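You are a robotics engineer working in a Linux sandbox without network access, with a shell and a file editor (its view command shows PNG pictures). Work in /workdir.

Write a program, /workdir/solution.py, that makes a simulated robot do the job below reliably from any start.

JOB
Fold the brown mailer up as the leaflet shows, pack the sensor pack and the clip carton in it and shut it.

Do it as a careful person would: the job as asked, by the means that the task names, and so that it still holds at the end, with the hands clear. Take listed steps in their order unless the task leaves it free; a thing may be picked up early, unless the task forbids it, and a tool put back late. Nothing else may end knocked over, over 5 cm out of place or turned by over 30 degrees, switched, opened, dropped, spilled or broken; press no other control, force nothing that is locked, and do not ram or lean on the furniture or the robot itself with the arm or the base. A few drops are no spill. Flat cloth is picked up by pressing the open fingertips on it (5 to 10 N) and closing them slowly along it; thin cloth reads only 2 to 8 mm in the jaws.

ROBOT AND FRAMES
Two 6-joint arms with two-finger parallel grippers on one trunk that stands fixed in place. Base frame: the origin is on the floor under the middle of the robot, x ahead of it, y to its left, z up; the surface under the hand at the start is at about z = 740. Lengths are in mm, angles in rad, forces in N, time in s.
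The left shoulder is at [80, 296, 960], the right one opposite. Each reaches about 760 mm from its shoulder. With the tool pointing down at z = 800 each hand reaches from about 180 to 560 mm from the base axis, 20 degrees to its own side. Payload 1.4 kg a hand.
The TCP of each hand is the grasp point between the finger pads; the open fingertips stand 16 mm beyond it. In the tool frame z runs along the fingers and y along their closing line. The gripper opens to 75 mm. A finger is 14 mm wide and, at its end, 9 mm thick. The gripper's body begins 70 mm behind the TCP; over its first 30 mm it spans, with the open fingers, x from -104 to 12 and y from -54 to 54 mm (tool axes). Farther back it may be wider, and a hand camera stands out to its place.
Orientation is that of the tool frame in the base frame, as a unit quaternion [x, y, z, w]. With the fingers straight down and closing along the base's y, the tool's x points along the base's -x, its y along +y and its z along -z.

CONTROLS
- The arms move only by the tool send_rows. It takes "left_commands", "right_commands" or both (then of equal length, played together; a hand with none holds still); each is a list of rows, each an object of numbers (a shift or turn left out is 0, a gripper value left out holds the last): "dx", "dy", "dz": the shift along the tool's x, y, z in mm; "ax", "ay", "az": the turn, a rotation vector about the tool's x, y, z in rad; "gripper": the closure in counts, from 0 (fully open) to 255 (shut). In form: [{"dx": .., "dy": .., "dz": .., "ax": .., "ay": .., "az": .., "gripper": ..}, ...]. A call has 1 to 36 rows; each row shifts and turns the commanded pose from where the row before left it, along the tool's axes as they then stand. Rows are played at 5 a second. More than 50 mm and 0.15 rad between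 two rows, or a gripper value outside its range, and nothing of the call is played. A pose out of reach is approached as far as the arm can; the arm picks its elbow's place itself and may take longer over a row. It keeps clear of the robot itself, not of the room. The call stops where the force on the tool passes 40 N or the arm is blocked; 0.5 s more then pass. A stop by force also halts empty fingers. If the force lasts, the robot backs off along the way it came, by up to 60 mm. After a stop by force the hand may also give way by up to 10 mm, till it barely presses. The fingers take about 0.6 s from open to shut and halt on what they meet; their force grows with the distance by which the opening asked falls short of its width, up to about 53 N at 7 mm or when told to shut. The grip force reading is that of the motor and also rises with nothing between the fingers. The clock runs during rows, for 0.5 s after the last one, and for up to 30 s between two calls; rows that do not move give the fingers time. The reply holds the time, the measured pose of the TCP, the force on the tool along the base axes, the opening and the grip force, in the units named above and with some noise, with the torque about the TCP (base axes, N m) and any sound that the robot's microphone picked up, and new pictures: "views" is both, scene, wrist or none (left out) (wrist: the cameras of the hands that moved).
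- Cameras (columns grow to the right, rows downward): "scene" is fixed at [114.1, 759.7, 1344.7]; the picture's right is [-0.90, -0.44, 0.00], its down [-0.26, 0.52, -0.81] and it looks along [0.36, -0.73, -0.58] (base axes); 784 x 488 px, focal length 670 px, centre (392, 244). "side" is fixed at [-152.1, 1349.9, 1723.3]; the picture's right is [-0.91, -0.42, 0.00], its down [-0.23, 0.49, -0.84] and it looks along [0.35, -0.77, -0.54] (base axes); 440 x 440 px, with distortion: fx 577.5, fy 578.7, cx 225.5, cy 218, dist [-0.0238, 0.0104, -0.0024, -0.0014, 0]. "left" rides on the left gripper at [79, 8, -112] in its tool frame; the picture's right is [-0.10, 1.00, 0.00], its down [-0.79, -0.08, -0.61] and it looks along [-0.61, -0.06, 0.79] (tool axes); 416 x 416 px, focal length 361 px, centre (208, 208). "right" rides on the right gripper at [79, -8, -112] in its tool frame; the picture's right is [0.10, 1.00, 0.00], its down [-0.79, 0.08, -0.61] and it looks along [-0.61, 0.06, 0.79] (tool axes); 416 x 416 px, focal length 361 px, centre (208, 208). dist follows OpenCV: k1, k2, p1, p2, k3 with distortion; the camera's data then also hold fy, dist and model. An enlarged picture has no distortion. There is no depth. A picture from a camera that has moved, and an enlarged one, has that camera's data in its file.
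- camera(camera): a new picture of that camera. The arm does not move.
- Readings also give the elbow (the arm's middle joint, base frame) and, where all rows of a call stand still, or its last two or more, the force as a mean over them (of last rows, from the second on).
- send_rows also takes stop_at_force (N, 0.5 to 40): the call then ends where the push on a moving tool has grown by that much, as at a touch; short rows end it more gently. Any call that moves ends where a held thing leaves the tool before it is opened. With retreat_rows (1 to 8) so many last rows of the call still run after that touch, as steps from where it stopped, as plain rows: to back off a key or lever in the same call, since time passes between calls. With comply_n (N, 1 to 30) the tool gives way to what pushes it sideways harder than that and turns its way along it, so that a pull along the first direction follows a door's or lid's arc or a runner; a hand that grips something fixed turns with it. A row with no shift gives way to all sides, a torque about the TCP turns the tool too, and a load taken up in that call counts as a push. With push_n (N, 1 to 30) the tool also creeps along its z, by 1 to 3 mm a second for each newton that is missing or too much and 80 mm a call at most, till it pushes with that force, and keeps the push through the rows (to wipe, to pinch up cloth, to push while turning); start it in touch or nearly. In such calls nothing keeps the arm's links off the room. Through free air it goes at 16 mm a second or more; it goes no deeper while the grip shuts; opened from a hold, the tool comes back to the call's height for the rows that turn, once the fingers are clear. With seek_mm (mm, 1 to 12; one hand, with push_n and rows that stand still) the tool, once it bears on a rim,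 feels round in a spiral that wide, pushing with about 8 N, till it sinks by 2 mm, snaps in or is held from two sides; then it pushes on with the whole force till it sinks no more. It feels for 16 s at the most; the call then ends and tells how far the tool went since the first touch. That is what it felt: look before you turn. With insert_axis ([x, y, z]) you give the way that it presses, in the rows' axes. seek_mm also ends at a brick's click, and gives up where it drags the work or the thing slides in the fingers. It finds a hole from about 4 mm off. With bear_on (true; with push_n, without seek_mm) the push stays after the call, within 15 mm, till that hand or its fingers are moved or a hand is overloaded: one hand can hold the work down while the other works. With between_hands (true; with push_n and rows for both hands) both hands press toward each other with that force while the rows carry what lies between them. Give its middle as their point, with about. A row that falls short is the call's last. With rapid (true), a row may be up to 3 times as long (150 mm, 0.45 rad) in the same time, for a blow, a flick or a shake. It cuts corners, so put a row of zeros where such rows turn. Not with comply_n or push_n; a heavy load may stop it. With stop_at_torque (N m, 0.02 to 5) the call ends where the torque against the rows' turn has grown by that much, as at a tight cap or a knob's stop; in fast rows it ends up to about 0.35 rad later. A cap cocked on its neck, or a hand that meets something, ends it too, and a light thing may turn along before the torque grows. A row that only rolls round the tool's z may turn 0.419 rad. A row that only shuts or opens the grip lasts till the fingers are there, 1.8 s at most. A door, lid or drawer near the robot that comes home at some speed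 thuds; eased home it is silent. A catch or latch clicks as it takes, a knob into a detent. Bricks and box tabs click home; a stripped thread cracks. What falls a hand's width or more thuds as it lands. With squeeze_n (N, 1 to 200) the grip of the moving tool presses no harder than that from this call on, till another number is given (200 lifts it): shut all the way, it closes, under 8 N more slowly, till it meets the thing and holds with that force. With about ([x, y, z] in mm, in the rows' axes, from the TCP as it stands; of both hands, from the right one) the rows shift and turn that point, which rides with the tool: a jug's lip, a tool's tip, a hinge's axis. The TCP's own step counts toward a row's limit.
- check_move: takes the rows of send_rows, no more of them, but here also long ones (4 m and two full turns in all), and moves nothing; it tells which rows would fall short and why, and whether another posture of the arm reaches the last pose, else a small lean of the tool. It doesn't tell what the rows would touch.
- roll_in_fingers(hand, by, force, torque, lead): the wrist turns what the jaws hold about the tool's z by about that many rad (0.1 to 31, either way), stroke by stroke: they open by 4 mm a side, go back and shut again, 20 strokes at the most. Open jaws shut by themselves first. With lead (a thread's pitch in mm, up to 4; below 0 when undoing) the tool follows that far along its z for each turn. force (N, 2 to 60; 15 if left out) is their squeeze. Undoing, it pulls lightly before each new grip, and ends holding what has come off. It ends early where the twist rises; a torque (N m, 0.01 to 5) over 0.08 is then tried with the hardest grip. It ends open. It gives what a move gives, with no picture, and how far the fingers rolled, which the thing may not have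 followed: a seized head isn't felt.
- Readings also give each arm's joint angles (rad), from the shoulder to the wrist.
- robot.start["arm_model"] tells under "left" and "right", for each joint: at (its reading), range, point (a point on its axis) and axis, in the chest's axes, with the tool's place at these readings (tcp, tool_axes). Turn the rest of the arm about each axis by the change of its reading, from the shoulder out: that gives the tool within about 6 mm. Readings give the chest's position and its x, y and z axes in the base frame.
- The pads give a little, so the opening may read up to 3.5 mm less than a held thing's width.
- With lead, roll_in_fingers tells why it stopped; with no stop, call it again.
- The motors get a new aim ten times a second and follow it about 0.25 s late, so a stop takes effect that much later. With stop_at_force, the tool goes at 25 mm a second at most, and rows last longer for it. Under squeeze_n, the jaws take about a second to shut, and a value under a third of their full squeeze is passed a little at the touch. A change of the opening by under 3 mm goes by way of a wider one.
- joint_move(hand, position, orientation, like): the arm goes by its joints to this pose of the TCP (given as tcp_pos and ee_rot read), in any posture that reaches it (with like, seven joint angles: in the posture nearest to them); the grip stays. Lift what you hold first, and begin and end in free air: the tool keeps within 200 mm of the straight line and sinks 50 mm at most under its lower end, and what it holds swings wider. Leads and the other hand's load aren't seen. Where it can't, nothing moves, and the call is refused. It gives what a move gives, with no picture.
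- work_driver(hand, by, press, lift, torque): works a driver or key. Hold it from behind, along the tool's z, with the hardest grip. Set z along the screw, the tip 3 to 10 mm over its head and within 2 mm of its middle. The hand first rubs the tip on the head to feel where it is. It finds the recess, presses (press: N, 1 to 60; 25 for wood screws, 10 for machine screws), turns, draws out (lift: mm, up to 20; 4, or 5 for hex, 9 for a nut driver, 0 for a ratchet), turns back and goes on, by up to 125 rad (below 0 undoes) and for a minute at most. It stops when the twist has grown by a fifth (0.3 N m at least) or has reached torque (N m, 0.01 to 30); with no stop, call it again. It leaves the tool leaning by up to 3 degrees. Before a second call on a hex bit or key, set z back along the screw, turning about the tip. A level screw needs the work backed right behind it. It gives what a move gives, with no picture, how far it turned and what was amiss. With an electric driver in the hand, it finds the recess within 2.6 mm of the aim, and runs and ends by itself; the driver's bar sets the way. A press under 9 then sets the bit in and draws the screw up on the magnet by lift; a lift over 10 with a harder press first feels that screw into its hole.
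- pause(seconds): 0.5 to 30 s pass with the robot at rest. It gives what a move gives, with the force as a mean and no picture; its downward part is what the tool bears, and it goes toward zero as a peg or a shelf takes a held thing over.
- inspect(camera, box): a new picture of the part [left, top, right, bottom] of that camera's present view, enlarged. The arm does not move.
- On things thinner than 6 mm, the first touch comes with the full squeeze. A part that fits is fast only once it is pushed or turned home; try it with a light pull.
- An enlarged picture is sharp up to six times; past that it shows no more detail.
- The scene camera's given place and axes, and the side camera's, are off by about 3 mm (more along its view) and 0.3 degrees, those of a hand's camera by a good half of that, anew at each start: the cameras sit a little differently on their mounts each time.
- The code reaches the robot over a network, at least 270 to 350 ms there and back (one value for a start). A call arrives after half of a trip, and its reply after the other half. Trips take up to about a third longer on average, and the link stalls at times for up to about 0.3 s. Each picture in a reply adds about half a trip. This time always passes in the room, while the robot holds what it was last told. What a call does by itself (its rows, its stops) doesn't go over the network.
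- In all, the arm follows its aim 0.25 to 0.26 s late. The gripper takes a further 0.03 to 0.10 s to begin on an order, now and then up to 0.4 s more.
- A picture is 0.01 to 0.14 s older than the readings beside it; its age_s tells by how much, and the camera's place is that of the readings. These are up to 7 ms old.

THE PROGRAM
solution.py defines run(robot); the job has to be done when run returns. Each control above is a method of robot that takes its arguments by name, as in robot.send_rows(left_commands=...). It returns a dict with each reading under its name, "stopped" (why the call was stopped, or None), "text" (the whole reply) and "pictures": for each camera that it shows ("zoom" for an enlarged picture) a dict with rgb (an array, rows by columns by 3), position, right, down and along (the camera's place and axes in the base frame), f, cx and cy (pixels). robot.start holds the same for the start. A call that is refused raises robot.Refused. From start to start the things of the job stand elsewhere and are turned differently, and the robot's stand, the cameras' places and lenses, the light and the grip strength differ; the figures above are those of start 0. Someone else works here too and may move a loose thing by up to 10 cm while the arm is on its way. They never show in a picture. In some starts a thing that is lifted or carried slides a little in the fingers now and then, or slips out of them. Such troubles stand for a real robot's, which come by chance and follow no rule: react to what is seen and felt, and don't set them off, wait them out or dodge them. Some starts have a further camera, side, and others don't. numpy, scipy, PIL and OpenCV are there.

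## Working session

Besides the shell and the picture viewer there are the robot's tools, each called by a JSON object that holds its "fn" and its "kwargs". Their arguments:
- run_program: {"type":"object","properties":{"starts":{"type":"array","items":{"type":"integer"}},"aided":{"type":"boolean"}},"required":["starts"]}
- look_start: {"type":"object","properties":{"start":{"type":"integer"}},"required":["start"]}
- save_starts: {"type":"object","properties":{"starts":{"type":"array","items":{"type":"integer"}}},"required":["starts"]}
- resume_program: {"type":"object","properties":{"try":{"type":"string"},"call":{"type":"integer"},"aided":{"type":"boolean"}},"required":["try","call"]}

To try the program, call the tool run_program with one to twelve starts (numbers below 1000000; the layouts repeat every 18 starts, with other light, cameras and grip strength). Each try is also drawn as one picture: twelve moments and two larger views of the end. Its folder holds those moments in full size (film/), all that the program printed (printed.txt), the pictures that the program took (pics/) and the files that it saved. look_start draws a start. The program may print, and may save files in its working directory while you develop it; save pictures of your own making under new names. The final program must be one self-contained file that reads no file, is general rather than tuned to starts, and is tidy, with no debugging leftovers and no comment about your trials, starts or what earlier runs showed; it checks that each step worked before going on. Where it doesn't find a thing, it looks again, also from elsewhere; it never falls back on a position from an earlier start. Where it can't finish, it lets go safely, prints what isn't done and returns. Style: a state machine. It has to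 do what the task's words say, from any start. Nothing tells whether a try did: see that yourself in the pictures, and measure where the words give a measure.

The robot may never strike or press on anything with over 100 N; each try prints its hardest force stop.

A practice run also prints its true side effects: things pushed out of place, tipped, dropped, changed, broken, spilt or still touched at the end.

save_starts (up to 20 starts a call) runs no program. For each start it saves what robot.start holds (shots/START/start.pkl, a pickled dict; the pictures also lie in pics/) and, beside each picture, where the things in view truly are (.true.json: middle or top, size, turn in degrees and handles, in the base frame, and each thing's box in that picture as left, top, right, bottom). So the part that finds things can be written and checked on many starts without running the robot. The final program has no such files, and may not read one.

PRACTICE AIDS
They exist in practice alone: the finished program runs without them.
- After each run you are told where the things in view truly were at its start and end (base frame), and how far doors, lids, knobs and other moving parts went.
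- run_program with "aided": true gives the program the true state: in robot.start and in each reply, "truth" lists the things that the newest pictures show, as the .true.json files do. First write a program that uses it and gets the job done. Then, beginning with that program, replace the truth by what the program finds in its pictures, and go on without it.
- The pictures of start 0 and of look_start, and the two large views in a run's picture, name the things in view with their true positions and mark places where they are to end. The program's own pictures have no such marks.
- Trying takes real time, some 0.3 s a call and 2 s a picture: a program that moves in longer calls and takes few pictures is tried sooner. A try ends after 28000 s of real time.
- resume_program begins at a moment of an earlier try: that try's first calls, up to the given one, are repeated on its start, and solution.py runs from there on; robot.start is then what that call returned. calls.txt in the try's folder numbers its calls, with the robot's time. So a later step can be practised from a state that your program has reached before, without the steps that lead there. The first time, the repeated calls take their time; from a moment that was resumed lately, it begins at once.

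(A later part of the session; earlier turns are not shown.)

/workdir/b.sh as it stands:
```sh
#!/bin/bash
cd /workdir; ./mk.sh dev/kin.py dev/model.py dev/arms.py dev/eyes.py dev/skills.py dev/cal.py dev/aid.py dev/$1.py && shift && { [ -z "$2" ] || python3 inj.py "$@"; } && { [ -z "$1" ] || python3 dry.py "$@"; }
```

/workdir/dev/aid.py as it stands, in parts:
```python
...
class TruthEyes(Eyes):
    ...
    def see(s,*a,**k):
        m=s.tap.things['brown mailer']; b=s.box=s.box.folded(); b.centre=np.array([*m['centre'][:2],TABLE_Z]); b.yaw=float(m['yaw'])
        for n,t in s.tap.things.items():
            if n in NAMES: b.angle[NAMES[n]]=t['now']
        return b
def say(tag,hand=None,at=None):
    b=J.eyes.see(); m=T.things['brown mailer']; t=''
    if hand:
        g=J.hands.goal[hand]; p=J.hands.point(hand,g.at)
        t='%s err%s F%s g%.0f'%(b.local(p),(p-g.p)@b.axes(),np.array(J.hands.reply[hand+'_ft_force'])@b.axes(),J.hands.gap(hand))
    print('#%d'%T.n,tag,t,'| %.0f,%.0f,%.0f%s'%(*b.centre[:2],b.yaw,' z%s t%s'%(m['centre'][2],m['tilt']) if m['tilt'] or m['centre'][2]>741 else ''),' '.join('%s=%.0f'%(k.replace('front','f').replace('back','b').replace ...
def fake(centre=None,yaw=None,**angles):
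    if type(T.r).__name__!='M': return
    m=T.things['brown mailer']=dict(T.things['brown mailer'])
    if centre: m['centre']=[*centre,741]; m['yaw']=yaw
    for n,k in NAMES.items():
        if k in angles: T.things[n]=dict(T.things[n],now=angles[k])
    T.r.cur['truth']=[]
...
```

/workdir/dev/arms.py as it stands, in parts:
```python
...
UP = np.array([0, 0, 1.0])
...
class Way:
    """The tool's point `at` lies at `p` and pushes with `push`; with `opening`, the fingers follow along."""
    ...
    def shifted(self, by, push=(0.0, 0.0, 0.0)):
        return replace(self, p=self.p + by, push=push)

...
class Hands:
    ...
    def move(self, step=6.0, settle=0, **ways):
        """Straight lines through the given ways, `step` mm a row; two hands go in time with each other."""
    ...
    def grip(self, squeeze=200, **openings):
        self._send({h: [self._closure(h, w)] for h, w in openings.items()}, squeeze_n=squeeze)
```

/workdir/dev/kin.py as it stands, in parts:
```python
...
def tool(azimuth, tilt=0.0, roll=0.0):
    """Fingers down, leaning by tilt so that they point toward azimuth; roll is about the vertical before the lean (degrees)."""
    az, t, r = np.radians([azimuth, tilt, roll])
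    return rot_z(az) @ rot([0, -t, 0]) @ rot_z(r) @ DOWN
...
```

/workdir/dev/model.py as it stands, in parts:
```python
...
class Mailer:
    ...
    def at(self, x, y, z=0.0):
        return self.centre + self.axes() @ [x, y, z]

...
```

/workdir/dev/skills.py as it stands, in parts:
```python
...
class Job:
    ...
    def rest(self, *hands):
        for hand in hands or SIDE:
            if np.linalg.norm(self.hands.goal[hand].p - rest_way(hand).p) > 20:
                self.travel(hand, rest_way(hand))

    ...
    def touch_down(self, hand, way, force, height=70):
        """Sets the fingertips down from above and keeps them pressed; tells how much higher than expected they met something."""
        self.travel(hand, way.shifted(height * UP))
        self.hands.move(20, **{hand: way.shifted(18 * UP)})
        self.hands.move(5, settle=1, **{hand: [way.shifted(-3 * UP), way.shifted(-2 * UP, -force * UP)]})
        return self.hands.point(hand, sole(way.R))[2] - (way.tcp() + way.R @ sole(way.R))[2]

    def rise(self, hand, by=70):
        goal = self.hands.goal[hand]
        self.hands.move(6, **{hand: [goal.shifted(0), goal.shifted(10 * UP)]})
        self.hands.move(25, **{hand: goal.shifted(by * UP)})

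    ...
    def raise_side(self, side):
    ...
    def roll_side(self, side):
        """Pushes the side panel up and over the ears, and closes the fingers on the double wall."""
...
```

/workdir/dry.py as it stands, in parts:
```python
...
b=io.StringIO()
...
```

```bash
cd /workdir && cat dev/aid.py dev/cal.py dev/x3.py dev/x6.py dev/x8.py dev/x9.py dev/x10.py; cat inj.py dry.py st.py mk.sh
```

```text
import pickle
BASE=0; STATE={}
np.set_printoptions(precision=1, suppress=True, linewidth=200)
NAMES={'front wall':'front','back wall':'back','lid':'lid','tuck flap':'tuck'}
for t,n in (('L','left'),('R','right')):
    NAMES.update({n+' '+a:b+t for a,b in [('front ear','front_ear'),('back ear','back_ear'),('outer wall','outer'),('wall top','top'),('inner wall','inner'),('lid wing','wing')]})
class Tap:
    """Logs every call and keeps the newest truth."""
    def __init__(s,robot): s.r=robot; s.start=robot.start; s.n=BASE; s.things=dict(STATE.get('things',{})); s.log=[]; s.H=None; s.note(robot.start,'start')
    def note(s,rep,name):
        for t in rep.get('truth') or []: s.things[t['name'].replace('brown mailer ','')]=t
        s.log.append({k:v for k,v in rep.items() if k!='pictures'}|{'call':name,'n':s.n,'state':s.H and {'things':dict(s.things),'hands':{h:[np.array(x,float).tolist() for x in (*s.H.command[h],s.H.lag[h],s.H.goal[h].p,s.H.goal[h].R,s.H.goal[h].push,s.H.goal[h].at)] for h in SIDE}}})
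        for l in rep.get('text','').split('\n'):
            if any(w in l for w in ('click','thud','sound','crack','out of reach')): print('  >>',l[:200])
    def __getattr__(s,name):
        if name=='Refused': return s.r.Refused
        def call(**k):
            rep=getattr(s.r,name)(**k); s.n+=1; s.note(rep,name); return rep
        return call
class TruthEyes(Eyes):
    def __init__(s,tap,hands): super().__init__(tap,hands); s.tap=tap
    def see(s,*a,**k):
        m=s.tap.things['brown mailer']; b=s.box=s.box.folded(); b.centre=np.array([*m['centre'][:2],TABLE_Z]); b.yaw=float(m['yaw'])
        for n,t in s.tap.things.items():
            if n in NAMES: b.angle[NAMES[n]]=t['now']
        return b
def say(tag,hand=None,at=None):
    b=J.eyes.see(); m=T.things['brown mailer']; t=''
    if hand:
        g=J.hands.goal[hand]; p=J.hands.point(hand,g.at)
        t='%s err%s F%s g%.0f'%(b.local(p),(p-g.p)@b.axes(),np.array(J.hands.reply[hand+'_ft_force'])@b.axes(),J.hands.gap(hand))
    print('#%d'%T.n,tag,t,'| %.0f,%.0f,%.0f%s'%(*b.centre[:2],b.yaw,' z%s t%s'%(m['centre'][2],m['tilt']) if m['tilt'] or m['centre'][2]>741 else ''),' '.join('%s=%.0f'%(k.replace('front','f').replace('back','b').replace('_ear','e').replace('outer','o').replace('inner','i').replace('top','t').replace('wing','w'),v) for k,v in b.angle.items() if abs(v)>1.5))
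def fake(centre=None,yaw=None,**angles):
    if type(T.r).__name__!='M': return
    m=T.things['brown mailer']=dict(T.things['brown mailer'])
    if centre: m['centre']=[*centre,741]; m['yaw']=yaw
    for n,k in NAMES.items():
        if k in angles: T.things[n]=dict(T.things[n],now=angles[k])
    T.r.cur['truth']=[]
def zoom(P=(0,0,30),size=220,cam='scene'):
    global SC
    if cam not in SC: SC[cam]=(T.start.get('pictures') or {}).get(cam) or T.camera(camera=cam)['pictures'][cam]
    pic=SC[cam]; P=J.eyes.see().at(*P); h,w=pic['rgb'].shape[:2]
    u,v=project(pic,P); k=pic['f']/np.linalg.norm(P-pic['position'])*size/2
    T.inspect(camera=cam,box=[int(max(0,u-k*1.5)),int(max(0,v-k)),int(min(w,u+k*1.5)),int(min(h,v+k))])
SC={}
def run(robot):
    global J,T
    T=Tap(robot); H=Hands(T)
    if 'pictures' not in T.start or 'scene' not in T.start['pictures']: T.start['pictures']={'scene':None}
    J=Job(H,TruthEyes(T,H)); J.eyes.see()
    if START in CAL:
        for h in SIDE: H.offset[h]=np.array(CAL[START][0][h]); H.resync(h)
        J.eyes.mounts={k:np.array(v) for k,v in CAL[START][1].items()}
    for h,v in STATE.get('hands',{}).items():
        v=[np.array(x) for x in v]; H.command[h]=tuple(v[:2]); H.lag[h]=v[2]; H.goal[h]=Way(*v[3:])
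    T.H=H
    try: exp()
    except Snag as e: say('SNAG %s'%e)
    finally:
        if type(robot).__name__!='M': pickle.dump(T.log,open('log.pkl','wb'))
CAL={17: ({'left': [-0.00147, -0.00123, 0.00519, 0.0631, -0.01429, -0.01425, 15.54777, 0.52966, -4.15637, 0.00507, -0.01944, 0.0], 'right': [-0.00148, -0.01329, -0.00718, 0.03089, 0.00043, 0.0448, 4.41187, -1.20534, -3.47618, -0.00447, -0.00479, -0.0]}, {'left': [1.62552, -1.693, 0.84643, 0.00121, 0.00168, 0.00056], 'right': [0.04503, 0.26514, 0.82487, 0.00254, -0.00318, -0.00226], 'scene': [-0.71141, 2.05346, 0.24955, 0.00094, -0.00101, 0.00112], 'side': [-0.03882, 0.01653, -1.21186, -0.00184, -0.00111, -0.00089]}), 5: ({'left': [-0.00267, -0.00977, 0.00123, 0.03515, -0.0129, 0.01621, 9.99807, -1.29796, -4.41364, 0.00604, -0.0141, 0.0], 'right': [0.00585, -0.00498, -0.00089, 0.06729, 0.0324, 0.01446, 16.05046, 1.88875, -3.54283, -0.00075, -0.01414, 0.0]}, {'left': [0.79186, -0.3683, 1.68059, -0.00042, 0.00171, 0.00083], 'right': [0.47739, 0.45526, 1.2884, 0.00376, 0.00123, 0.00076], 'scene': [-0.59048, -0.34237, 6.55521, -0.00491, 0.00291, 0.00389], 'side': [0.58621, -2.17645, 6.11831, 0.00118, 0.00232, -0.00227]})}
START=17
def exp():
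    H=J.hands; H.grip(left=0,right=0); J.rest()
    b=J.eyes.see()
    f=Flap(b,'front',-40)
    work=lambda roll:[f.edge(f.turn(-8,roll),0,12),f.edge(f.turn(-8,roll),50)]+f.arc(f.turn(35,roll),20,110,42)[::3]
    roll,sc=best((90,-90),lambda r:min(room('left',w) for w in work(r)))
    hold,sh=J.holding_way('right',[b.at(x,y,2) for y in (-10,0) for x in (0,30,60)],work(roll)); print(roll,sc,sh,hold.R[:,2])
    J.touch_down('right',hold,11); say('hold','right')
    J.pry('left',f,f.turn(-8,roll),52,3); say('rel')
    R=f.turn(35,roll); a=J.eyes.see().angle['front']; w=f.face(R,a,40,0)
    H.move(10,left=w.shifted(30*f.out+15*UP)); H.move(5,left=w.shifted(8*f.out))
    H.move(4,settle=1,left=f.arc(R,a,100,40)); say('100','left')
    H.move(8,left=f.face(R,50,44,0).shifted(15*f.out)); say('rel')
    J.rise('right')
    R=f.turn(25,roll)
    hold,sh=J.holding_way('right',[b.at(x,y,2) for y in (35,45) for x in (0,30,60)],f.arc(R,100,160,44)[::3]); J.touch_down('right',hold,6)
    a=J.eyes.see().angle['front']
    H.move(5,left=f.face(f.turn(40,roll),a,46,0)); 
    H.move(5,settle=2,left=f.arc(f.turn(40,roll),a,90,46)+f.arc(R,100,160,46)[1:]); say(160,'left')
    H.move(8,settle=2,left=f.arc(R,160,75,46,0)); say('rel')
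    J.rise('left'); J.rise('right'); J.rest(); say('end')
    g=Mailer((380,20),180)
    roll,sc=best((90,-90),lambda r:min(room('left',Way(m.at(0,-53,32),tool(m.yaw+r))) for m in (b,g)))
    J.carry('left',g,roll); J.rest(); say('end'); zoom()
START=17
def exp():
    H=J.hands; H.grip(left=0,right=0); J.rest()
    J.carry(Mailer((387,135),180)); fake((387,135),180)
    J.fold_back_wall(); fake(back=87,front=48); say('back')
    J.lean_lid_back(); fake(lid=-48); say('lid')
    J.fold_front_wall(); fake(front=88); say('end')
    J.carry(Mailer((420,0),-90)); fake((420,0),-90); say('A'); zoom((0,0,80),350)
START=17
def exp():
    say("start")
    J.fold_ears('R'); fake(front_earR=88,back_earR=88)
    J.fold_ears('L'); fake(front_earL=88,back_earL=88); say('end'); zoom((0,0,40),300)
START=17
def exp():
    say('start'); J.lean_lid_back(); fake(back=85,lid=-44); say('lid')
    J.fold_front_wall(); fake(front=88); say('end')
    J.carry(Mailer((420,0),-90)); fake((420,0),-90); say('A')
START=17
def exp():
    say('start')
    J.raise_side('R'); fake(topR=12,innerR=12)
    J.roll_side('R'); say('end')
import sys,pickle
e=[e for e in pickle.load(open(sys.argv[1]+'/log.pkl','rb')) if e['n']==int(sys.argv[2])][0]
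open('solution.py','a').write('\nBASE=%s; STATE=%r\n'%(sys.argv[2],e['state']))
"""dry.py START | dry.py RUNDIR CALL : plays solution.py on a mock that keeps the truth frozen; reports reach and arm gap."""
import sys,pickle,json,glob,io,contextlib,os
import numpy as np
from scipy.spatial.transform import Rotation
np.set_printoptions(precision=0,suppress=True)
G={'__name__':'dataclasses'}; exec(open('solution.py').read(),G)
s=int(sys.argv[1].split('start')[-1]); st=pickle.load(open(f'shots/{s%18}/start.pkl','rb')); th={}
for f in glob.glob(f'shots/{s%18}/pics/*.true.json'):
    for t in json.load(open(f))['things']: th[t['name']]=t
if len(sys.argv)>2:
    for e in pickle.load(open(sys.argv[1]+'/log.pkl','rb')):
        if e.get('n',0)>int(sys.argv[2]): break
        for t in e.get('truth') or []: th[t['name']]=t
        if 'left_tcp_pos' in e: st.update(e)
st['truth']=list(th.values()); st['text']=''; st['stopped']=None
class M:
    start=st; cur=dict(st); dry=1; n=0
    def send_rows(s,**k):
        s.cur=dict(s.cur); s.cur['pictures']=st['pictures']; tr={}; s.n+=1
        for h in ('left','right'):
            p=np.array(s.cur[h+'_tcp_pos']); R=Rotation.from_quat(s.cur[h+'_ee_rot']).as_matrix(); worst=(9,); tr[h]=[(p,R)]
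            for r in k.get(h+'_commands',[]):
                p=p+R@[r.get(a,0) for a in('dx','dy','dz')]; R=R@G['rot']([r.get(a,0) for a in('ax','ay','az')])
                tr[h].append((p,R)); q,m=G['ik'](h,p,R)
                if m<worst[0]: worst=(round(m,2),p,np.degrees(q))
                C,r=G['arm_balls'](h,p,R); b=(np.hypot(np.maximum(C[:,0]-160,0),np.maximum(C[:,2]-860,0))-r).min()
                if b<10: worst=(-1,'body',round(b),p)
            if worst[0]<.03: print('!!path',s.n,h,*worst)
            s.cur[h+'_tcp_pos']=p; s.cur[h+'_ee_rot']=Rotation.from_matrix(R).as_quat()
        g=min(G['arm_gap'](tr['left'][min(i,len(tr['left'])-1)],tr['right'][min(i,len(tr['right'])-1)]) for i in range(max(map(len,tr.values()))))
        if g<10: print('!!gap',s.n,round(g),s.cur['left_tcp_pos'],s.cur['right_tcp_pos'])
        return s.cur
    def inspect(s,camera,box=None): s.n+=1; return {'pictures':{**st['pictures'],'zoom':st['pictures']['scene']},'truth':st['truth']}
    def camera(s,camera): return s.inspect(camera)
    def pause(s,**k): s.n+=1; return s.cur
b=io.StringIO()
with contextlib.redirect_stdout(b): G['run'](M())
print('\n'.join(l for l in b.getvalue().split('\n') if '!!' in l or 'SNAG' in l or l[:1]!='#')[:2000] or 'dry ok')
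import pickle,sys,numpy as np
np.set_printoptions(precision=0,suppress=True)
for e in pickle.load(open(sys.argv[1]+'/log.pkl','rb')):
    if int(sys.argv[2])<=e['n']<=int(sys.argv[3]) and e['state'] and 'left_tcp_pos' in e:
        t=e['state']['things']; m=t['brown mailer']
        print(e['n'],e.get('time_s'),m['centre'],m['yaw'],m['tilt'],' '.join('%s=%.0f'%(''.join(w[0] for w in k.split()),v['now']) for k,v in t.items() if abs(v.get('now',0))>3),*[(np.array(e[h+'_tcp_pos']).round().astype(int).tolist(),round(e[h+'_finger_gap'])) for h in('left','right')])
#!/bin/bash
cd /workdir; cat "$@" > solution.py; python3 -m py_compile solution.py
```

```bash
cd /workdir && cat dev/eyes.py; ls runs | tail -5; ls runs/044_start17 runs/044_start17/pics | head -40; cat off.py
```

```text
LENS = np.array([79.0, 0.0, -112.0])
GAZE = unit([-0.5, 0.0, 0.86])
NUDGE_SIGMA = np.r_[[1.0] * 3, [np.radians(0.2)] * 3]
ARM_SIGMA = np.r_[np.radians([0.6, 1.2, 0.8, 3, 2, 3]), 15, 6, 4, np.radians([0.5, 1.0, 0.01])]
MOUNT_SIGMA = np.r_[[2.0] * 3, [np.radians(0.2)] * 3]
STAND_SIGMA = np.r_[[4.0] * 3, [np.radians(0.35)] * 3]


def nudged(pose, by):
    c, R = pose
    return c + R @ by[:3], R @ rot(by[3:])


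class View:
    """A picture, and where its camera stood."""

    def __init__(self, name, pic, hands):
        self.name, self.rgb = name, np.asarray(pic['rgb'])
        self.f, self.centre = np.array([pic['f'], pic.get('fy', pic['f'])]), np.array([pic['cx'], pic['cy']])
        if pic.get('dist') is not None:
            K = np.array([[self.f[0], 0, self.centre[0]], [0, self.f[1], self.centre[1]], [0, 0, 1]])
            self.rgb = cv2.undistort(self.rgb, K, np.array(pic['dist'], float))
        self.warmth = warmth(self.rgb)
        self.given = self.pose = cam_pose(pic)
        self.nudge = np.zeros(6)
        if name in SIDE:
            p, R = hands.reading(name)
            self.q, self.given = hands.joints(name), (R.T @ (self.given[0] - p), R.T @ self.given[1])

    def place(self, offsets, mounts):
        c, R = nudged(self.given, mounts[self.name] + self.nudge)
        if self.name in SIDE:
            p, T = true_fk(self.name, self.q, offsets[self.name])
            c, R = p + T @ c, T @ R
        self.pose = c, R

    def project(self, P):
        d = (P - self.pose[0]) @ self.pose[1]
        return self.centre + self.f * d[..., :2] / np.maximum(d[..., 2:], 1.0)

    def slope(self, P, n):
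        """How far the picture of P moves along n, for each mm that P moves."""
        d = (P - self.pose[0]) @ self.pose[1]
        g = n * self.f / d[:, 2:]
        return np.c_[g, -(g * d[:, :2]).sum(1) / d[:, 2]] @ self.pose[1].T


def find_edges(warm, uv, normal, reach):
    """Along each normal, the nearest step from card to something cooler: its distance, and whether there is one."""
    t = np.arange(-reach - 3, reach + 3.01, 0.5)
    profile = sample(warm, uv[:, None] + t[None, :, None] * normal[:, None])
    t, step = t[6:-6], profile[:, 4:-8] - profile[:, 8:-4]
    step = np.where((profile[:, :-12] > 0.12) & (profile[:, 12:] < -0.02) & np.isfinite(step), step, 0) * (1 - 0.3 * (t / reach) ** 2)
    peak = step.max(1, keepdims=True)
    weight = np.where(np.abs(t - t[step.argmax(1), None]) <= 1.5, np.maximum(step - peak / 2, 0), 0)
    return (weight * t).sum(1) / (weight.sum(1) + 1e-9), peak[:, 0] > 0.08


def screws(P, g, points, axes):
    return np.einsum('nk,njk->nj', g, np.cross(axes, P[:, None] - points))


class Eyes:
    def __init__(self, robot, hands):
        self.robot, self.hands = robot, hands
        self.mounts = {name: np.zeros(6) for name in ('left', 'right', 'scene', 'side')}
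        self.fixed = [name for name in ('scene', 'side') if name in robot.start['pictures']]
        self.box = Mailer()

    def fixed_views(self):
        return [self.placed(name, self.robot.camera(camera=name)['pictures'][name]) for name in self.fixed]

    def hand_views(self, *hands):
        pictures = self.hands.picture(*hands)
        return [self.placed(h, pictures[h]) for h in hands]

    def placed(self, name, pic):
        view = View(name, pic, self.hands)
        view.place(self.hands.offset, self.mounts)
        return view

    def search_blank(self, views, cell=6.0):
        """The pose at which the flat blank's shape best fits the card seen on the table, and how well."""
        X, Y = np.meshgrid(np.arange(60, 800, cell), np.arange(-600, 600, cell), indexing='ij')
        warm = np.array([sample(v.warmth, v.project(np.stack([X, Y, 0 * X + TABLE_Z], -1))) for v in views])
        votes = (warm > 0.12).sum(0) - (warm < -0.04).sum(0)
        seen = np.clip(votes, -1, 1).astype(np.float32)
        found = []
        for yaw in range(0, 360, 4):
            shape = np.zeros((111, 111), np.uint8)
            for *_, outline in PANELS.values():
                cv2.fillPoly(shape, [np.round(outline @ rot_z(np.radians(yaw))[:2, :2].T / cell + 55).astype(np.int32)[:, ::-1].copy()], 1)
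            kernel = 2.0 * shape - cv2.dilate(shape, np.ones((13, 13), np.uint8))
            score = cv2.filter2D(seen, -1, kernel.astype(np.float32), borderType=cv2.BORDER_CONSTANT) / np.abs(kernel).sum()
            i = np.unravel_index(score.argmax(), score.shape)
            found.append((score[i], X[i], Y[i], yaw))
        score, x, y, yaw = max(found)
        return Mailer((x, y), yaw), score

    def outline(self, view, box):
        """Points of the card's outline in a view, and the outline's normals there."""
        frames, mask = box.frames(), np.zeros(view.warmth.shape, np.uint8)
        for name, (R, t) in frames.items():
            corners = view.project(t + np.c_[PANELS[name][3], np.ones(len(PANELS[name][3]))] @ R.T)
            cv2.fillPoly(mask, [np.round(16 * (corners - 0.5)).astype(np.int32)], 1, shift=4)
        P = np.vstack([t + RIMS[name][0] @ R.T for name, (R, t) in frames.items()])
        N = np.vstack([RIMS[name][1] @ R.T for name, (R, t) in frames.items()])
        T = np.vstack([np.cross(UP, RIMS[name][1]) @ R.T for name, (R, t) in frames.items()])
        uv = view.project(P)
        n = (view.project(P + T) - uv)[:, ::-1] * [1, -1]
        n *= np.sign(((view.project(P + N) - uv) * n).sum(1, keepdims=True)) / (np.linalg.norm(n, axis=1, keepdims=True) + 1e-9)
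        mask = mask.astype(np.float32)
        free = (sample(mask, uv + 3 * n) == 0) & (sample(mask, uv + 7 * n) == 0) & ((P - view.pose[0]) @ view.pose[1][:, 2] > 40)
        return P[free], uv[free], n[free], RIM_PANEL[free]

    def align(self, views, box, reaches, calibrate=False):
        """Moves the mailer's model, and with `calibrate` the arms' offsets and the cameras, till its outline fits the views."""
        offsets = dict(self.hands.offset)
        for reach in reaches:
            blocks = {'box': (np.zeros(3), np.array([100, 100, 1.0]))}
            blocks.update({i: (v.nudge, NUDGE_SIGMA * (1 if v.name in SIDE else 0.2)) for i, v in enumerate(views)})
            if calibrate:
                blocks.update({h + ' arm': (offsets[h], ARM_SIGMA) for h in SIDE})
                blocks.update({name: (m, MOUNT_SIGMA if name in SIDE else STAND_SIGMA) for name, m in self.mounts.items()})
            ends = np.cumsum([len(value) for value, _ in blocks.values()])
            span = {key: slice(end - len(blocks[key][0]), end) for key, end in zip(blocks, ends)}
            rows, misses, tried = [], [], 0
            for i, view in enumerate(views):
                P, uv, n, _ = self.outline(view, box)
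                if not len(P):
                    continue
                miss, hit = find_edges(view.warmth, uv, n, reach)
                tried += len(P)
                P, g = P[hit], view.slope(P[hit], n[hit])
                A = np.zeros((len(P), ends[-1]))
                A[:, span['box']] = np.c_[g[:, :2], screws(P, g, box.centre[None], UP[None])]
                A[:, span[i]] = -np.c_[g @ view.pose[1], screws(P, g, view.pose[0][None], view.pose[1].T)]
                if calibrate:
                    A[:, span[view.name]] = A[:, span[i]]
                    if view.name in SIDE:
                        pts, axes, _ = chain(view.name, view.q + offsets[view.name][:6])
                        pts += offsets[view.name][6:9]
                        A[:, span[view.name + ' arm']] = -np.c_[screws(P, g, pts[:6], axes), g, screws(P, g, pts[:1], np.eye(3))]
                rows.append(A)
                misses.append(miss[hit])
            if sum(map(len, misses)) < 30:
                return 0.0
            A, miss = np.vstack(rows), np.concatenate(misses)
            value, sigma = (np.concatenate(part) for part in zip(*blocks.values()))
            x, scale = np.zeros(len(value)), max(0.6, reach / 6)
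            for softness in (4, 2, 1, 1):
                w = 1 / (1 + ((A @ x - miss) / (scale * softness)) ** 2) / (1.5 * scale) ** 2
                x = np.linalg.solve((A.T * w) @ A + np.diag(sigma ** -2), (A.T * w) @ miss - value / sigma ** 2)
            box.centre = box.centre + np.r_[x[:2], 0]
            box.yaw = wrap(box.yaw + np.degrees(x[2]))
            if calibrate:
                offsets = {h: offsets[h] + x[span[h + ' arm']] for h in SIDE}
                self.mounts = {name: m + x[span[name]] for name, m in self.mounts.items()}
            for i, view in enumerate(views):
                view.nudge = view.nudge + x[span[i]]
                view.place(offsets, self.mounts)
        if calibrate:
            for hand in SIDE:
                self.hands.recalibrate(hand, offsets[hand])
        return (np.abs(A @ x - miss) < 1).sum() / tried


def looking_at(target, R, distance):
    """The pose in which the hand's camera looks at `target` from this far."""
    return Way(target - distance * R @ GAZE, R, at=LENS)


def calibration_ways(hand, box, count=10):
    """Poses that show the blank to the hand's camera, as unlike each other as can be."""
    options = []
    for k, (azimuth, tilt, roll) in enumerate(product(range(-150, 151, 30), (5, 25, 45), range(-135, 181, 45))):
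        R = tool(azimuth, tilt, roll)
        way = looking_at(box.at(0, 40), R, (230, 330)[k % 2])
        if (R @ GAZE)[2] < -0.55 and way.tcp()[2] > TABLE_Z + 85 and room(hand, way) > 35:
            options.append(way)
    q = np.array([ik(hand, w.tcp(), w.R)[0] for w in options])
    chosen = [int(np.linalg.norm(q - q.mean(0), axis=1).argmin())]
    while len(chosen) < min(count, len(options)):
        chosen.append(int(cdist(q, q[chosen]).min(1).argmax()))
    return [options[i] for i in sorted(chosen, key=lambda i: q[i, 5])]
040_start17
041_start17
042_start17
043_start17
044_start17
runs/044_start17:
calls.txt
film
film.png
log.pkl
pics
printed.txt
solution.py

runs/044_start17/pics:
254_scene.json
254_scene.png
255_zoom.json
255_zoom.png
import sys,numpy as np
G={'__name__':'dataclasses'}
exec(''.join(open('dev/%s.py'%n).read()+'\n' for n in ('kin','model','arms','eyes','skills')),G); globals().update({k:v for k,v in G.items() if k[0]!='_'})
np.set_printoptions(precision=1,suppress=True,linewidth=200)
def pair(hand,options,path,box,points,holdcard,top=12,opening=0,upto=None,show=4):
    """path(option)->[(way,cloud)]"""
    res=[]
    for o in options:
        sc=60
        for w,c in path(o):
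            sc=min(sc,room(hand,w,opening,c))
            if sc<0: break
        res.append((round(sc),o))
    res.sort(key=lambda r:-r[0])
    if points is None: 
        for r in res[:show]: print(r)
        return res
    X=OTHER[hand]; holds=[]
    for p in points:
        for az in range(-150,151,15):
            for tilt in (0,15,30,45):
                for roll in (-90,-45,0,45,90,135,-135):
                    R=tool(az,tilt,roll); w=Way(box.at(*p,2),R,at=sole(R)); s=room(X,w,0,holdcard)
                    if s>12: holds.append((s,(p,az,tilt,roll),arm_balls(X,w.tcp(),w.R)))
    out=[]
    for sc,o in res[:top]:
        B=[arm_balls(hand,w.tcp(),w.R,opening) for w,c in path(o)[:upto]]
        B=(np.vstack([b[0] for b in B]),np.concatenate([b[1] for b in B]))
        h=max(((min(s,ball_gap(B,bb)-5),round(s),k) for s,k,bb in holds),default=(-99,0,0))
        out.append((round(min(sc,h[0])),sc,o,round(h[0]),h[2]))
    out.sort(key=lambda r:-r[0])
    for r in out[:show]: print(r)
    return out
```

View /workdir/start0/pics/000_scene.png

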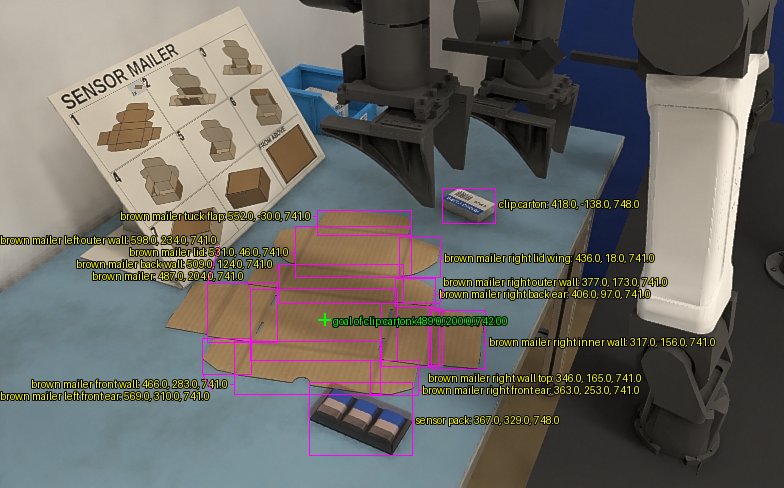

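```bash
cd /workdir && cat runs/044_start17/printed.txt; cat runs/044_start17/calls.txt | tail -60 | cut -c1-150
```

```text
#179 start  | 426,0,-91 f=87 b=83 lid=-48 feR=85 beR=85 feL=85 beL=83
38.13802877219327 [-30.   0.   2.] [ 0.3  0.  -1. ] [-1.  0.  0.]
#186 edge -0.2 [203.5  -2.4   0. ] err[-1.5 -2.4  0.1] F[ 4.6 -1.4  3.2] g0 | 426,0,-91 f=87 b=83 lid=-47 feR=85 beR=85 feL=85 beL=83
#188 pried [176.5  -2.8  50.5] err[ 1.4 -2.8  0.9] F[ 1.8 -0.9  0.4] g0 | 426,0,-91 f=87 b=83 lid=-47 feR=85 beR=85 tR=41 iR=17 feL=85 beL=83
#189 off  | 426,0,-91 f=87 b=83 lid=-47 feR=85 beR=85 tR=16 iR=3 feL=85 beL=83
[0, 0, 0, 30, 64, 64, 64, 57, 55, 49, 42, 34]
#192 5 [113.5  -1.7  96.1] err[ 1.8 -1.7  0.6] F[1.7 0.7 1.3] g64 | 426,0,-91 f=87 b=83 lid=-47 feR=85 beR=85 oR=47 tR=43 iR=15 feL=85 beL=83
#193 7 [56.4 -2.3 85.5] err[ 1.1 -2.3  1.4] F[ 1.9 -1.4  1.1] g64 | 426,0,-91 f=86 b=82 lid=-47 feR=88 beR=88 oR=82 tR=51 iR=13 feL=85 beL=83
#194 9 [43.9 -1.  56.1] err[ 5.2 -1.  -3.1] F[ 0.5 -0.6  1.2] g57 | 426,0,-91 f=86 b=83 lid=-47 feR=90 beR=91 oR=90 tR=79 iR=17 feL=85 beL=83
#198 11 [57.3 -1.  22.9] err[ 3.1 -1.  -2.9] F[0.2 0.8 1.2] g34 | 426,2,-91 f=86 b=84 lid=-51 feR=89 beR=89 oR=89 tR=92 iR=54 feL=84 beL=83
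#199 18 [79.5 -2.5 24. ] err[ 0.7 -0.1 -1.9] F[-2.6  4.6 -1. ] g16 | 427,1,-90 f=86 b=84 lid=-48 feR=90 beR=90 oR=90 tR=92 iR=73 feL=84 beL=82
#200 7 [85.1 -2.2 25.3] err[ 1.7 -0.2 -0.7] F[-0.8  2.  -1.7] g6 | 428,0,-91 f=86 b=84 lid=-47 feR=90 beR=90 oR=90 tR=72 iR=108 feL=84 beL=82
#203 shut [84.8 -2.8 26.5] err[ 2.5 -0.8  0.5] F[-0.4  1.2  0.1] g6 | 428,-1,-91 f=86 b=83 lid=-46 feR=90 beR=90 oR=90 tR=74 iR=106 feL=84 beL=82
#204 down [84.1 -2.4 26.4] err[ 1.7 -0.4  0.4] F[-0.2  0.4  5.2] g6 | 428,-1,-91 f=86 b=83 lid=-46 feR=90 beR=90 oR=90 tR=74 iR=106 feL=84 beL=82
#206 open [84.5 -2.7 27.1] err[ 3.2 -1.6  1.1] F[ 0.2 -1.7  0.1] g30 | 427,-2,-91 f=86 b=83 lid=-46 feR=90 beR=89 oR=90 tR=73 iR=106 feL=84 beL=82
#209 end  | 427,-2,-91 f=86 b=83 lid=-46 feR=90 beR=89 oR=90 tR=73 iR=106 feL=84 beL=82
150 419.4 s send_rows
151 424.3 s send_rows
152 425.8 s send_rows
153 428.6 s send_rows
154 434.1 s send_rows
155 435.8 s send_rows
156 440.1 s send_rows
157 443.7 s send_rows
158 447.0 s send_rows
159 448.6 s send_rows
160 451.5 s send_rows
161 453.3 s send_rows
162 457.6 s send_rows
163 461.3 s send_rows
164 464.4 s send_rows
165 466.0 s send_rows
166 468.4 s send_rows
167 470.0 s send_rows
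168 475.1 s send_rows
169 479.8 s send_rows
170 481.3 s send_rows
171 485.0 s send_rows
172 489.3 s send_rows
173 491.3 s send_rows
174 492.6 s send_rows
175 494.6 s send_rows
176 498.2 s send_rows
177 500.3 s send_rows
178 501.5 s send_rows
179 504.4 s send_rows
180 508.5 s send_rows
181 510.0 s send_rows
182 513.1 s send_rows
183 516.0 s send_rows
184 517.3 s send_rows
185 519.7 s send_rows
186 522.0 s send_rows
187 524.4 s send_rows
188 528.7 s send_rows
189 530.6 s send_rows
190 533.5 s send_rows
191 535.0 s send_rows
192 542.2 s send_rows
193 546.0 s send_rows
194 548.6 s send_rows
195 550.9 s send_rows
196 552.6 s send_rows
197 555.8 s send_rows
198 560.0 s send_rows
199 562.7 s send_rows
200 565.0 s send_rows
201 565.4 s camera
202 566.0 s inspect
203 567.8 s send_rows
204 569.7 s send_rows
205 571.6 s send_rows
206 572.8 s send_rows
207 574.3 s send_rows
208 575.8 s send_rows
209 578.9 s send_rows
```

View /workdir/runs/044_start17/pics/255_zoom.png

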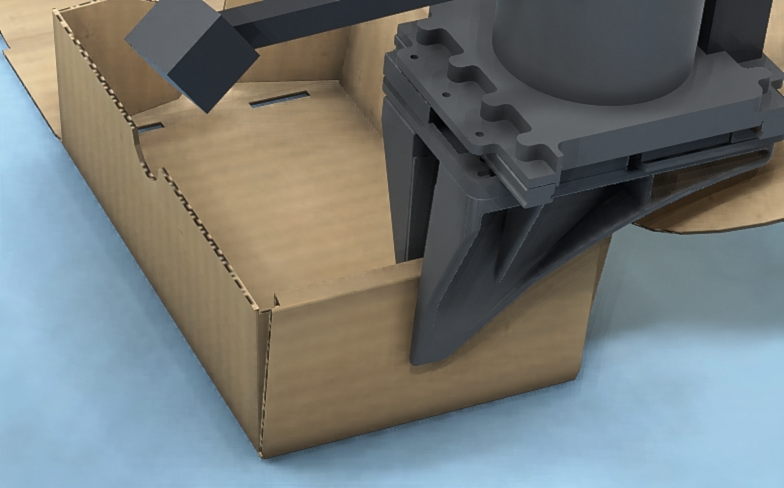

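```bash
cd /workdir && python3 - <<'E'
import pickle
L=pickle.load(open('runs/044_start17/log.pkl','rb'))
keys=set()
for e in L: keys|=set(e)
print(keys)
for e in L:
    if e['n'] in (199,200,203,204): print(e['n'], e['text'][:900].replace('\n',' | '))
for k,t in L[-1]['state']['things'].items():
    if k in('brown mailer','right inner wall','right wall top','lid','tuck flap','right lid wing','sensor pack'): print(k,t)
print(list(L[-1]['state']['things']))
E
```

```text
{'text', 'right_ee_rot', 'left_ee_rot', 'left_elbow', 'state', 'left_finger_gap', 'taken', 'right_finger_gap', 'right_joint angles', 'n', 'left_tcp_pos', 'call', 'right_elbow', 'right_ft_force', 'truth', 'right_mean force', "left joints allow a turn about the tool's z of", 'chest position', 'stopped', 'right_grip_force', "right joints allow a turn about the tool's z of", 'left_moment', '4.07 times; it has an f, cx and cy of its own', 'left_joint angles', 'time_s', 'left_grip_force', 'right_tcp_pos', 'left_ft_force', 'left_mean force', 'chest axes', 'right_moment', 'arm_model'}
199 time_s: 562.7 | left_tcp_pos: [302.8, 348.7, 943.7] | left_ee_rot: [-0.008, 0.999, 0.011, 0.03] | left_ft_force: [-0.2, 0.1, 0.1] | left_moment: [-0.03, -0.02, 0.03] | left_finger_gap: 0.0 | left_grip_force: 45.5 | left_joint angles: [-0.164, 0.024, 0.0, 1.937, 1.117, 1.581, -0.148] | left_elbow: [86.1, 304.1, 1222.6] | right_tcp_pos: [425.5, -74.7, 781.9] | right_ee_rot: [-0.017, 1.0, 0.011, 0.01] | right_ft_force: [4.6, 2.6, -1.0] | right_moment: [0.01, 0.04, 0.0] | right_finger_gap: 15.7 | right_grip_force: 1.2 | right_joint angles: [0.503, 0.915, 0.0, 1.297, 0.902, 1.56, 0.468] | right_elbow: [260.0, -189.3, 1120.3] | right joints allow a turn about the tool's z of: [1.571, -2.618] | chest position: [0.1, -0.0, 960.1] | chest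 axes: [[1.0, 0.0, 0.0], [0.0, 1.0, 0.0], [0.0, 0.0, 1.0]]
200 time_s: 565.0 | left_tcp_pos: [302.8, 348.6, 943.7] | left_ee_rot: [-0.008, 0.999, 0.011, 0.03] | left_ft_force: [1.0, -0.2, -0.2] | left_moment: [0.0, -0.04, 0.02] | left_finger_gap: 0.0 | left_grip_force: 46.0 | left_joint angles: [-0.164, 0.024, 0.0, 1.937, 1.117, 1.581, -0.148] | left_elbow: [86.1, 304.1, 1222.6] | right_tcp_pos: [425.4, -81.1, 783.2] | right_ee_rot: [-0.017, 1.0, 0.008, 0.009] | right_ft_force: [2.0, 0.8, -1.7] | right_moment: [0.02, -0.01, -0.01] | right_finger_gap: 6.2 | right_grip_force: 10.0 | right_joint angles: [0.492, 0.904, 0.0, 1.311, 0.904, 1.566, 0.457] | right_elbow: [259.8, -192.0, 1121.4] | right joints allow a turn about the tool's z of: [1.571, -2.618] | chest position: [0.1, -0.0, 960.1] | chest axes: [[1.0, 0.0, 0.0], [0.0, 1.0, 0.0], [0.0, 0.0, 1.0]]
203 time_s: 567.8 | left_tcp_pos: [302.7, 348.7, 943.6] | left_ee_rot: [-0.008, 0.999, 0.011, 0.03] | left_ft_force: [1.4, 0.3, 0.5] | left_mean force: [0.81, 0.01, -0.02] | left_moment: [0.0, 0.01, 0.01] | left_finger_gap: 0.0 | left_grip_force: 45.9 | left_joint angles: [-0.164, 0.024, 0.0, 1.937, 1.117, 1.581, -0.148] | left_elbow: [86.1, 304.1, 1222.6] | right_tcp_pos: [424.9, -81.8, 784.3] | right_ee_rot: [-0.017, 1.0, 0.008, 0.009] | right_ft_force: [1.2, 0.4, 0.1] | right_mean force: [0.01, 0.19, 0.04] | right_moment: [0.03, 0.02, 0.03] | right_finger_gap: 6.1 | right_grip_force: 19.8 | right_joint angles: [0.49, 0.901, 0.0, 1.314, 0.906, 1.566, 0.456] | right_elbow: [258.7, -194.4, 1124.6] | right joints allow a turn about the tool's z of: [1.571, -2.618] | chest position: [0.1, -0.0, 960.1] | chest axes: [[1.0, 0.0, 0.0], [0.0, 1.0, 0.0], [0.0, 0.0, 1.0]]
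204 time_s: 569.7 | left_tcp_pos: [302.7, 348.7, 943.6] | left_ee_rot: [-0.008, 0.999, 0.011, 0.03] | left_ft_force: [1.0, -0.5, 0.2] | left_mean force: [0.62, 0.04, 0.06] | left_moment: [0.04, 0.02, 0.01] | left_finger_gap: 0.0 | left_grip_force: 45.4 | left_joint angles: [-0.164, 0.024, 0.0, 1.937, 1.117, 1.581, -0.148] | left_elbow: [86.1, 304.1, 1222.6] | right_tcp_pos: [424.9, -81.5, 782.6] | right_ee_rot: [-0.017, 1.0, 0.007, 0.009] | right_ft_force: [0.4, 0.2, 5.2] | right_mean force: [0.03, 0.13, 5.64] | right_moment: [0.01, 0.07, 0.0] | right_finger_gap: 6.1 | right_grip_force: 20.2 | right_joint angles: [0.492, 0.902, 0.0, 1.316, 0.899, 1.567, 0.457] | right_elbow: [258.7, -194.4, 1124.6] | right joints allow a turn about the tool's z of: [1.571, -2.618] | chest position: [0.0, -0.0, 960.1] | chest axes: [[1.0, 0.0, 0.0001], [0.0, 1.0, 0.0], [-0.0001, 0.0, 1.0]]
brown mailer {'name': 'brown mailer', 'centre': [427.0, -2.0, 741.0], 'size': [171.0, 107.0, 2.0], 'yaw': -91.0, 'tilt': 0, 'foot_top_z': [740.0, 742.0]}
sensor pack {'name': 'sensor pack', 'centre': [310.0, 270.0, 748.0], 'size': [105.0, 50.0, 17.0], 'yaw': -12.0, 'tilt': 0, 'foot_top_z': [740.0, 757.0]}
tuck flap {'name': 'brown mailer tuck flap', 'centre': [593.0, -3.0, 877.0], 'handles': [[607.0, -3.0, 888.0]], 'moves': 'turns', 'axis': [-0.01, -1.0, 0.0], 'pivot': [572.0, -3.0, 861.0], 'now': 0.6, 'shut_open': [90.0, 0.0]}
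right lid wing {'name': 'brown mailer right lid wing', 'centre': [530.0, -102.0, 831.0], 'handles': [[539.0, -122.0, 837.0]], 'moves': 'turns', 'axis': [-0.8, 0.01, -0.6], 'pivot': [529.0, -80.0, 829.0], 'now': -0.4, 'shut_open': [90.0, 0.0]}
lid {'name': 'brown mailer lid', 'centre': [530.0, -3.0, 830.0], 'moves': 'turns', 'axis': [-0.01, -1.0, 0.0], 'pivot': [488.0, -2.0, 799.0], 'now': -46.4, 'shut_open': [90.0, 0.0]}
right wall top {'name': 'brown mailer right wall top', 'centre': [427.0, -85.0, 800.0], 'moves': 'turns', 'axis': [-1.0, 0.01, 0.0], 'pivot': [427.0, -88.0, 799.0], 'now': 73.2, 'shut_open': [90.0, 0.0]}
right inner wall {'name': 'brown mailer right inner wall', 'centre': [427.0, -82.0, 772.0], 'handles': [[427.0, -82.0, 751.0]], 'moves': 'turns', 'axis': [-1.0, 0.01, 0.0], 'pivot': [427.0, -83.0, 800.0], 'now': 105.7, 'shut_open': [90.0, 0.0]}
['brown mailer', 'sensor pack', 'inside', 'clip carton', 'tuck flap', 'right lid wing', 'right front ear', 'lid', 'front wall', 'right back ear', 'left lid wing', 'left front ear', 'right outer wall', 'back wall', 'right wall top', 'right inner wall', 'left outer wall', 'left inner wall', 'left back ear', 'leaflet', 'left wall top']
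```

```bash
cd /workdir && cat > dev/x11.py <<'E'
START=17
def exp():
    H=J.hands; b=J.eyes.see(); say('start')
    H.grip(right=0)
    w=Way(b.at(78,0,60),tool(b.yaw+90))
    J.touch_down('right',w,5,40); say('5','right')
    H.move(4,settle=2,right=w.shifted(-2*UP,-10*UP)); say('10','right')
    J.rise('right',50); say('off'); J.rest()
    J.raise_side('L'); fake(topL=12,innerL=12)
    J.roll_side('L'); say('end')
E
python3 - <<'E'
s=open('/workdir/dev/aid.py').read()
s=s.replace("""            if any(w in l for w in ('click','thud','sound','crack','out of reach')): print('  >>',l[:200])""","""            if l.strip() and not l.startswith(('time_s','left_','right_','chest ','left joints','right joints')) and name not in ('start','camera','inspect'): print('  >>',l[:200])""")
open('/workdir/dev/aid.py','w').write(s)
E
./b.sh x11 runs/044_start17 209
```

```text
36.89415814601316 [30. -0.  2.] [ 0.3  0.  -1. ] [-1.  0.  0.]
[0, 0, 0, 30, 64, 64, 64, 57, 55, 49, 42, 34]
```

{"fn": "resume_program", "kwargs": {"try": "runs/044_start17", "call": 209, "aided": true}}

```text
start 17: the program ran to its end; ended at 666 s after 38 calls; force stops 0; side effects: none; picture: runs/045_start17/film.png
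truly, at the start (base frame, mm): brown mailer middle [387.0, 68.0, 741.0], turned -149.0 degrees; sensor pack middle [382.0, 270.0, 748.0], turned -12.0 degrees; brown mailer inside top [389.0, 65.0, 742.0], turned -149.0 degrees; clip carton middle [284.0, -147.0, 748.0], turned -23.0 degrees; brown mailer front wall middle [344.0, 138.0, 741.0], turned to 0.0 degrees (shut 90.0, open 0.0); brown mailer right inner wall middle [236.0, -24.0, 741.0], turned to 0.0 degrees (shut 90.0, open 0.0); brown mailer right wall top middle [262.0, -8.0, 741.0], turned to 0.0 degrees (shut 90.0, open 0.0); brown mailer right front ear middle [254.0, 82.0, 741.0], turned to -0.0 degrees (shut 90.0, open 0.0); brown mailer right back ear middle [338.0, -56.0, 741.0], turned to 0.0 degrees (shut 90.0, open 0.0); brown mailer right outer wall middle [289.0, 8.0, 741.0], turned to -0.0 degrees (shut 90.0, open 0.0); brown mailer left front ear middle [436.0, 193.0, 741.0], turned to -0.0 degrees (shut 90.0, open 0.0); brown mailer right lid wing middle [389.0, -125.0, 741.0], turned to 0.0 degrees (shut 90.0, open 0.0); brown mailer back wall middle [430.0, -2.0, 741.0], turned to -0.0 degrees (shut 90.0, open 0.0); brown mailer left outer wall middle [485.0, 128.0, 741.0], turned to -0.0 degrees (shut 90.0, open 0.0); brown mailer lid middle [472.0, -72.0, 741.0], turned to -0.0 degrees (shut 90.0, open 0.0); brown mailer left wall top middle [512.0, 144.0, 741.0], turned to 0.0 degrees (shut 90.0, open 0.0)
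truly, at the end (base frame, mm): brown mailer middle [415.0, -3.0, 741.0], turned -94.0 degrees; sensor pack middle [310.0, 270.0, 748.0], turned -12.0 degrees; brown mailer inside top [419.0, -4.0, 742.0], turned -94.0 degrees; clip carton middle [237.0, -150.0, 748.0], turned -6.0 degrees; brown mailer right wall top middle [407.0, -126.0, 788.0], turned to 47.6 degrees (shut 90.0, open 0.0); brown mailer left wall top middle [423.0, 118.0, 789.0], turned to 19.2 degrees (shut 90.0, open 0.0); brown mailer right inner wall middle [409.0, -99.0, 800.0], turned to 62.0 degrees (shut 90.0, open 0.0); brown mailer left inner wall middle [421.0, 96.0, 808.0], turned to 73.4 degrees (shut 90.0, open 0.0); brown mailer right outer wall middle [408.0, -108.0, 763.0], turned to 49.8 degrees (shut 90.0, open 0.0); brown mailer right front ear middle [376.0, -86.0, 771.0], turned to 86.6 degrees (shut 90.0, open 0.0); brown mailer left front ear middle [387.0, 84.0, 771.0], turned to 84.7 degrees (shut 90.0, open 0.0); brown mailer left outer wall middle [422.0, 100.0, 764.0], turned to 52.1 degrees (shut 90.0, open 0.0); brown mailer right lid wing middle [512.0, -109.0, 831.0], turned to -0.5 degrees (shut 90.0, open 0.0); brown mailer right back ear middle [443.0, -90.0, 771.0], turned to 86.2 degrees (shut 90.0, open 0.0); brown mailer left back ear middle [454.0, 80.0, 771.0], turned to 82.9 degrees (shut 90.0, open 0.0); brown mailer left lid wing middle [525.0, 89.0, 831.0], turned to 1.0 degrees (shut 90.0, open 0.0)
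truly, parts that move: brown mailer front wall turns from 90 (shut) to 0 (open) degrees: 0 at the start, 0 to 86.7 on the way, 83.5 at the end; brown mailer right inner wall turns from 90 (shut) to 0 (open) degrees: 0 at the start, 0 to 108.3 on the way, 62 at the end; brown mailer right wall top turns from 90 (shut) to 0 (open) degrees: 0 at the start, 0 to 90.4 on the way, 47.6 at the end; brown mailer right front ear turns from 90 (shut) to 0 (open) degrees: -0 at the start, -0 to 89.6 on the way, 86.6 at the end; brown mailer right back ear turns from 90 (shut) to 0 (open) degrees: 0 at the start, 0 to 121.2 on the way, 86.2 at the end; brown mailer right outer wall turns from 90 (shut) to 0 (open) degrees: -0 at the start, -0 to 90.1 on the way, 49.8 at the end; brown mailer left front ear turns from 90 (shut) to 0 (open) degrees: -0 at the start, -0 to 116.5 on the way, 84.7 at the end; brown mailer right lid wing turns from 90 (shut) to 0 (open) degrees: 0 at the start, -0.6 to 0.5 on the way, -0.5 at the end
   4.7] F[-1.3 -2.2  6.6] g0 | 417,-1,-94 f=86 b=80 lid=-45 feR=87 beR=106 oR=59 tR=48 iR=65 feL=84 beL=82
#214 10 [62.3 -1.9 60.8] err[-15.7  -1.9   2.8] F[-2.3 -0.7 10.4] g0 | 417,-1,-94 f=86 b=82 lid=-45 feR=87 beR=121 oR=65 tR=47 iR=67 feL=84 beL=82
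#216 off  | 417,-1,-94 f=86 b=81 lid=-45 feR=87 beR=87 oR=51 tR=48 iR=62 feL=84 beL=82
27.732309737298657 [30.  0.  2.] [ 0.3  0.  -1. ] [-1.   0.1  0. ]
#224 edge -2.9 [-206.2   -0.7   -1.7] err[-1.2 -0.7  0.1] F[-5.9 -2.   4.6] g0 | 417,-1,-94 f=86 b=81 lid=-45 feR=87 beR=87 oR=51 tR=48 iR=62 feL=84 beL=82
#226 pried [-180.8   -1.5   45.3] err[-6.1 -1.5 -2.2] F[-3.1 -4.1 -0.1] g0 | 417,-1,-94 f=86 b=81 lid=-45 feR=87 beR=87 oR=51 tR=48 iR=62 feL=84 beL=82 tL=35 iL=16
#227 off  | 417,-1,-94 f=86 b=81 lid=-45 feR=87 beR=87 oR=51 tR=48 iR=62 feL=84 beL=82 tL=13 iL=3
[0, 0, 0, 30, 64, 64, 64, 57, 55, 49, 42, 34]
#230 5 [-117.9   -0.7   94.8] err[-6.3 -0.7 -0.7] F[-1.   0.9  0.6] g64 | 417,-1,-94 f=86 b=81 lid=-45 feR=87 beR=87 oR=51 tR=48 iR=62 feL=84 beL=82 oL=44 tL=42 iL=15
#231 7 [-61.7  -0.9  80.7] err[-6.4 -0.9 -3.5] F[ 0.8 -1.2  1.7] g64 | 417,-1,-94 f=84 b=80 lid=-45 feR=87 beR=87 oR=51 tR=48 iR=62 feL=87 beL=86 oL=74 tL=61 iL=14
#232 9 [-44.6  -1.2  57.6] err[-5.9 -1.2 -1.6] F[-0.3 -1.4  2.6] g57 | 417,-1,-94 f=84 b=81 lid=-45 feR=87 beR=87 oR=51 tR=48 iR=62 feL=89 beL=111 oL=86 tL=81 iL=15
#236 11 [-49.2   0.7  47.4] err[ 3.   0.7 21.6] F[1.  1.5 9.6] g36 | 417,-1,-94 f=84 b=84 lid=-45 feR=87 beR=86 oR=51 tR=48 iR=62 feL=116 beL=117 oL=93 tL=21 iL=92
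#237 18 [-73.2   0.3  50.7] err[ 4.6  0.3 24.8] F[-1.7  1.3 10.1] g22 | 417,-1,-94 f=82 b=83 lid=-45 feR=87 beR=86 oR=51 tR=48 iR=62 feL=106 beL=106 oL=92 tL=-7 iL=124
#238 7 [-82.1   0.2  49.5] err[ 4.2  0.4 23.5] F[-0.  -1.1  5.7] g8 | 417,-4,-94 z743.0 t1 f=83 b=83 lid=-45 feR=87 beR=86 oR=51 tR=48 iR=62 feL=90 beL=90 oL=90 tL=26 iL=134
#241 shut [-84.4  -0.2  47.6] err[ 1.8  1.  21.6] F[-0.2 -1.1  5.1] g5 | 418,-4,-94 z744.0 t2 f=83 b=84 lid=-45 feR=87 beR=86 oR=51 tR=48 iR=62 feL=90 beL=90 oL=90 tL=49 iL=128
#242 down [-85.6   0.6  47.3] err[ 0.6  1.8 21.3] F[ 0.6 -0.1 12.6] g5 | 418,-4,-94 z745.0 t3 f=83 b=84 lid=-45 feR=87 beR=86 oR=51 tR=48 iR=62 feL=90 beL=90 oL=90 tL=54 iL=125
#244 open [-79.    1.9  41.5] err[ 0.2  4.  15.5] F[-0.7 -1.   1.9] g30 | 418,3,-95 f=84 b=84 lid=-45 feR=87 beR=86 oR=51 tR=48 iR=62 feL=89 beL=89 oL=87 tL=33 iL=102
#247 end  | 415,-3,-94 f=84 b=82 lid=-45 feR=87 beR=86 oR=50 tR=48 iR=62 feL=85 beL=83 oL=52 tL=19 iL=73
```

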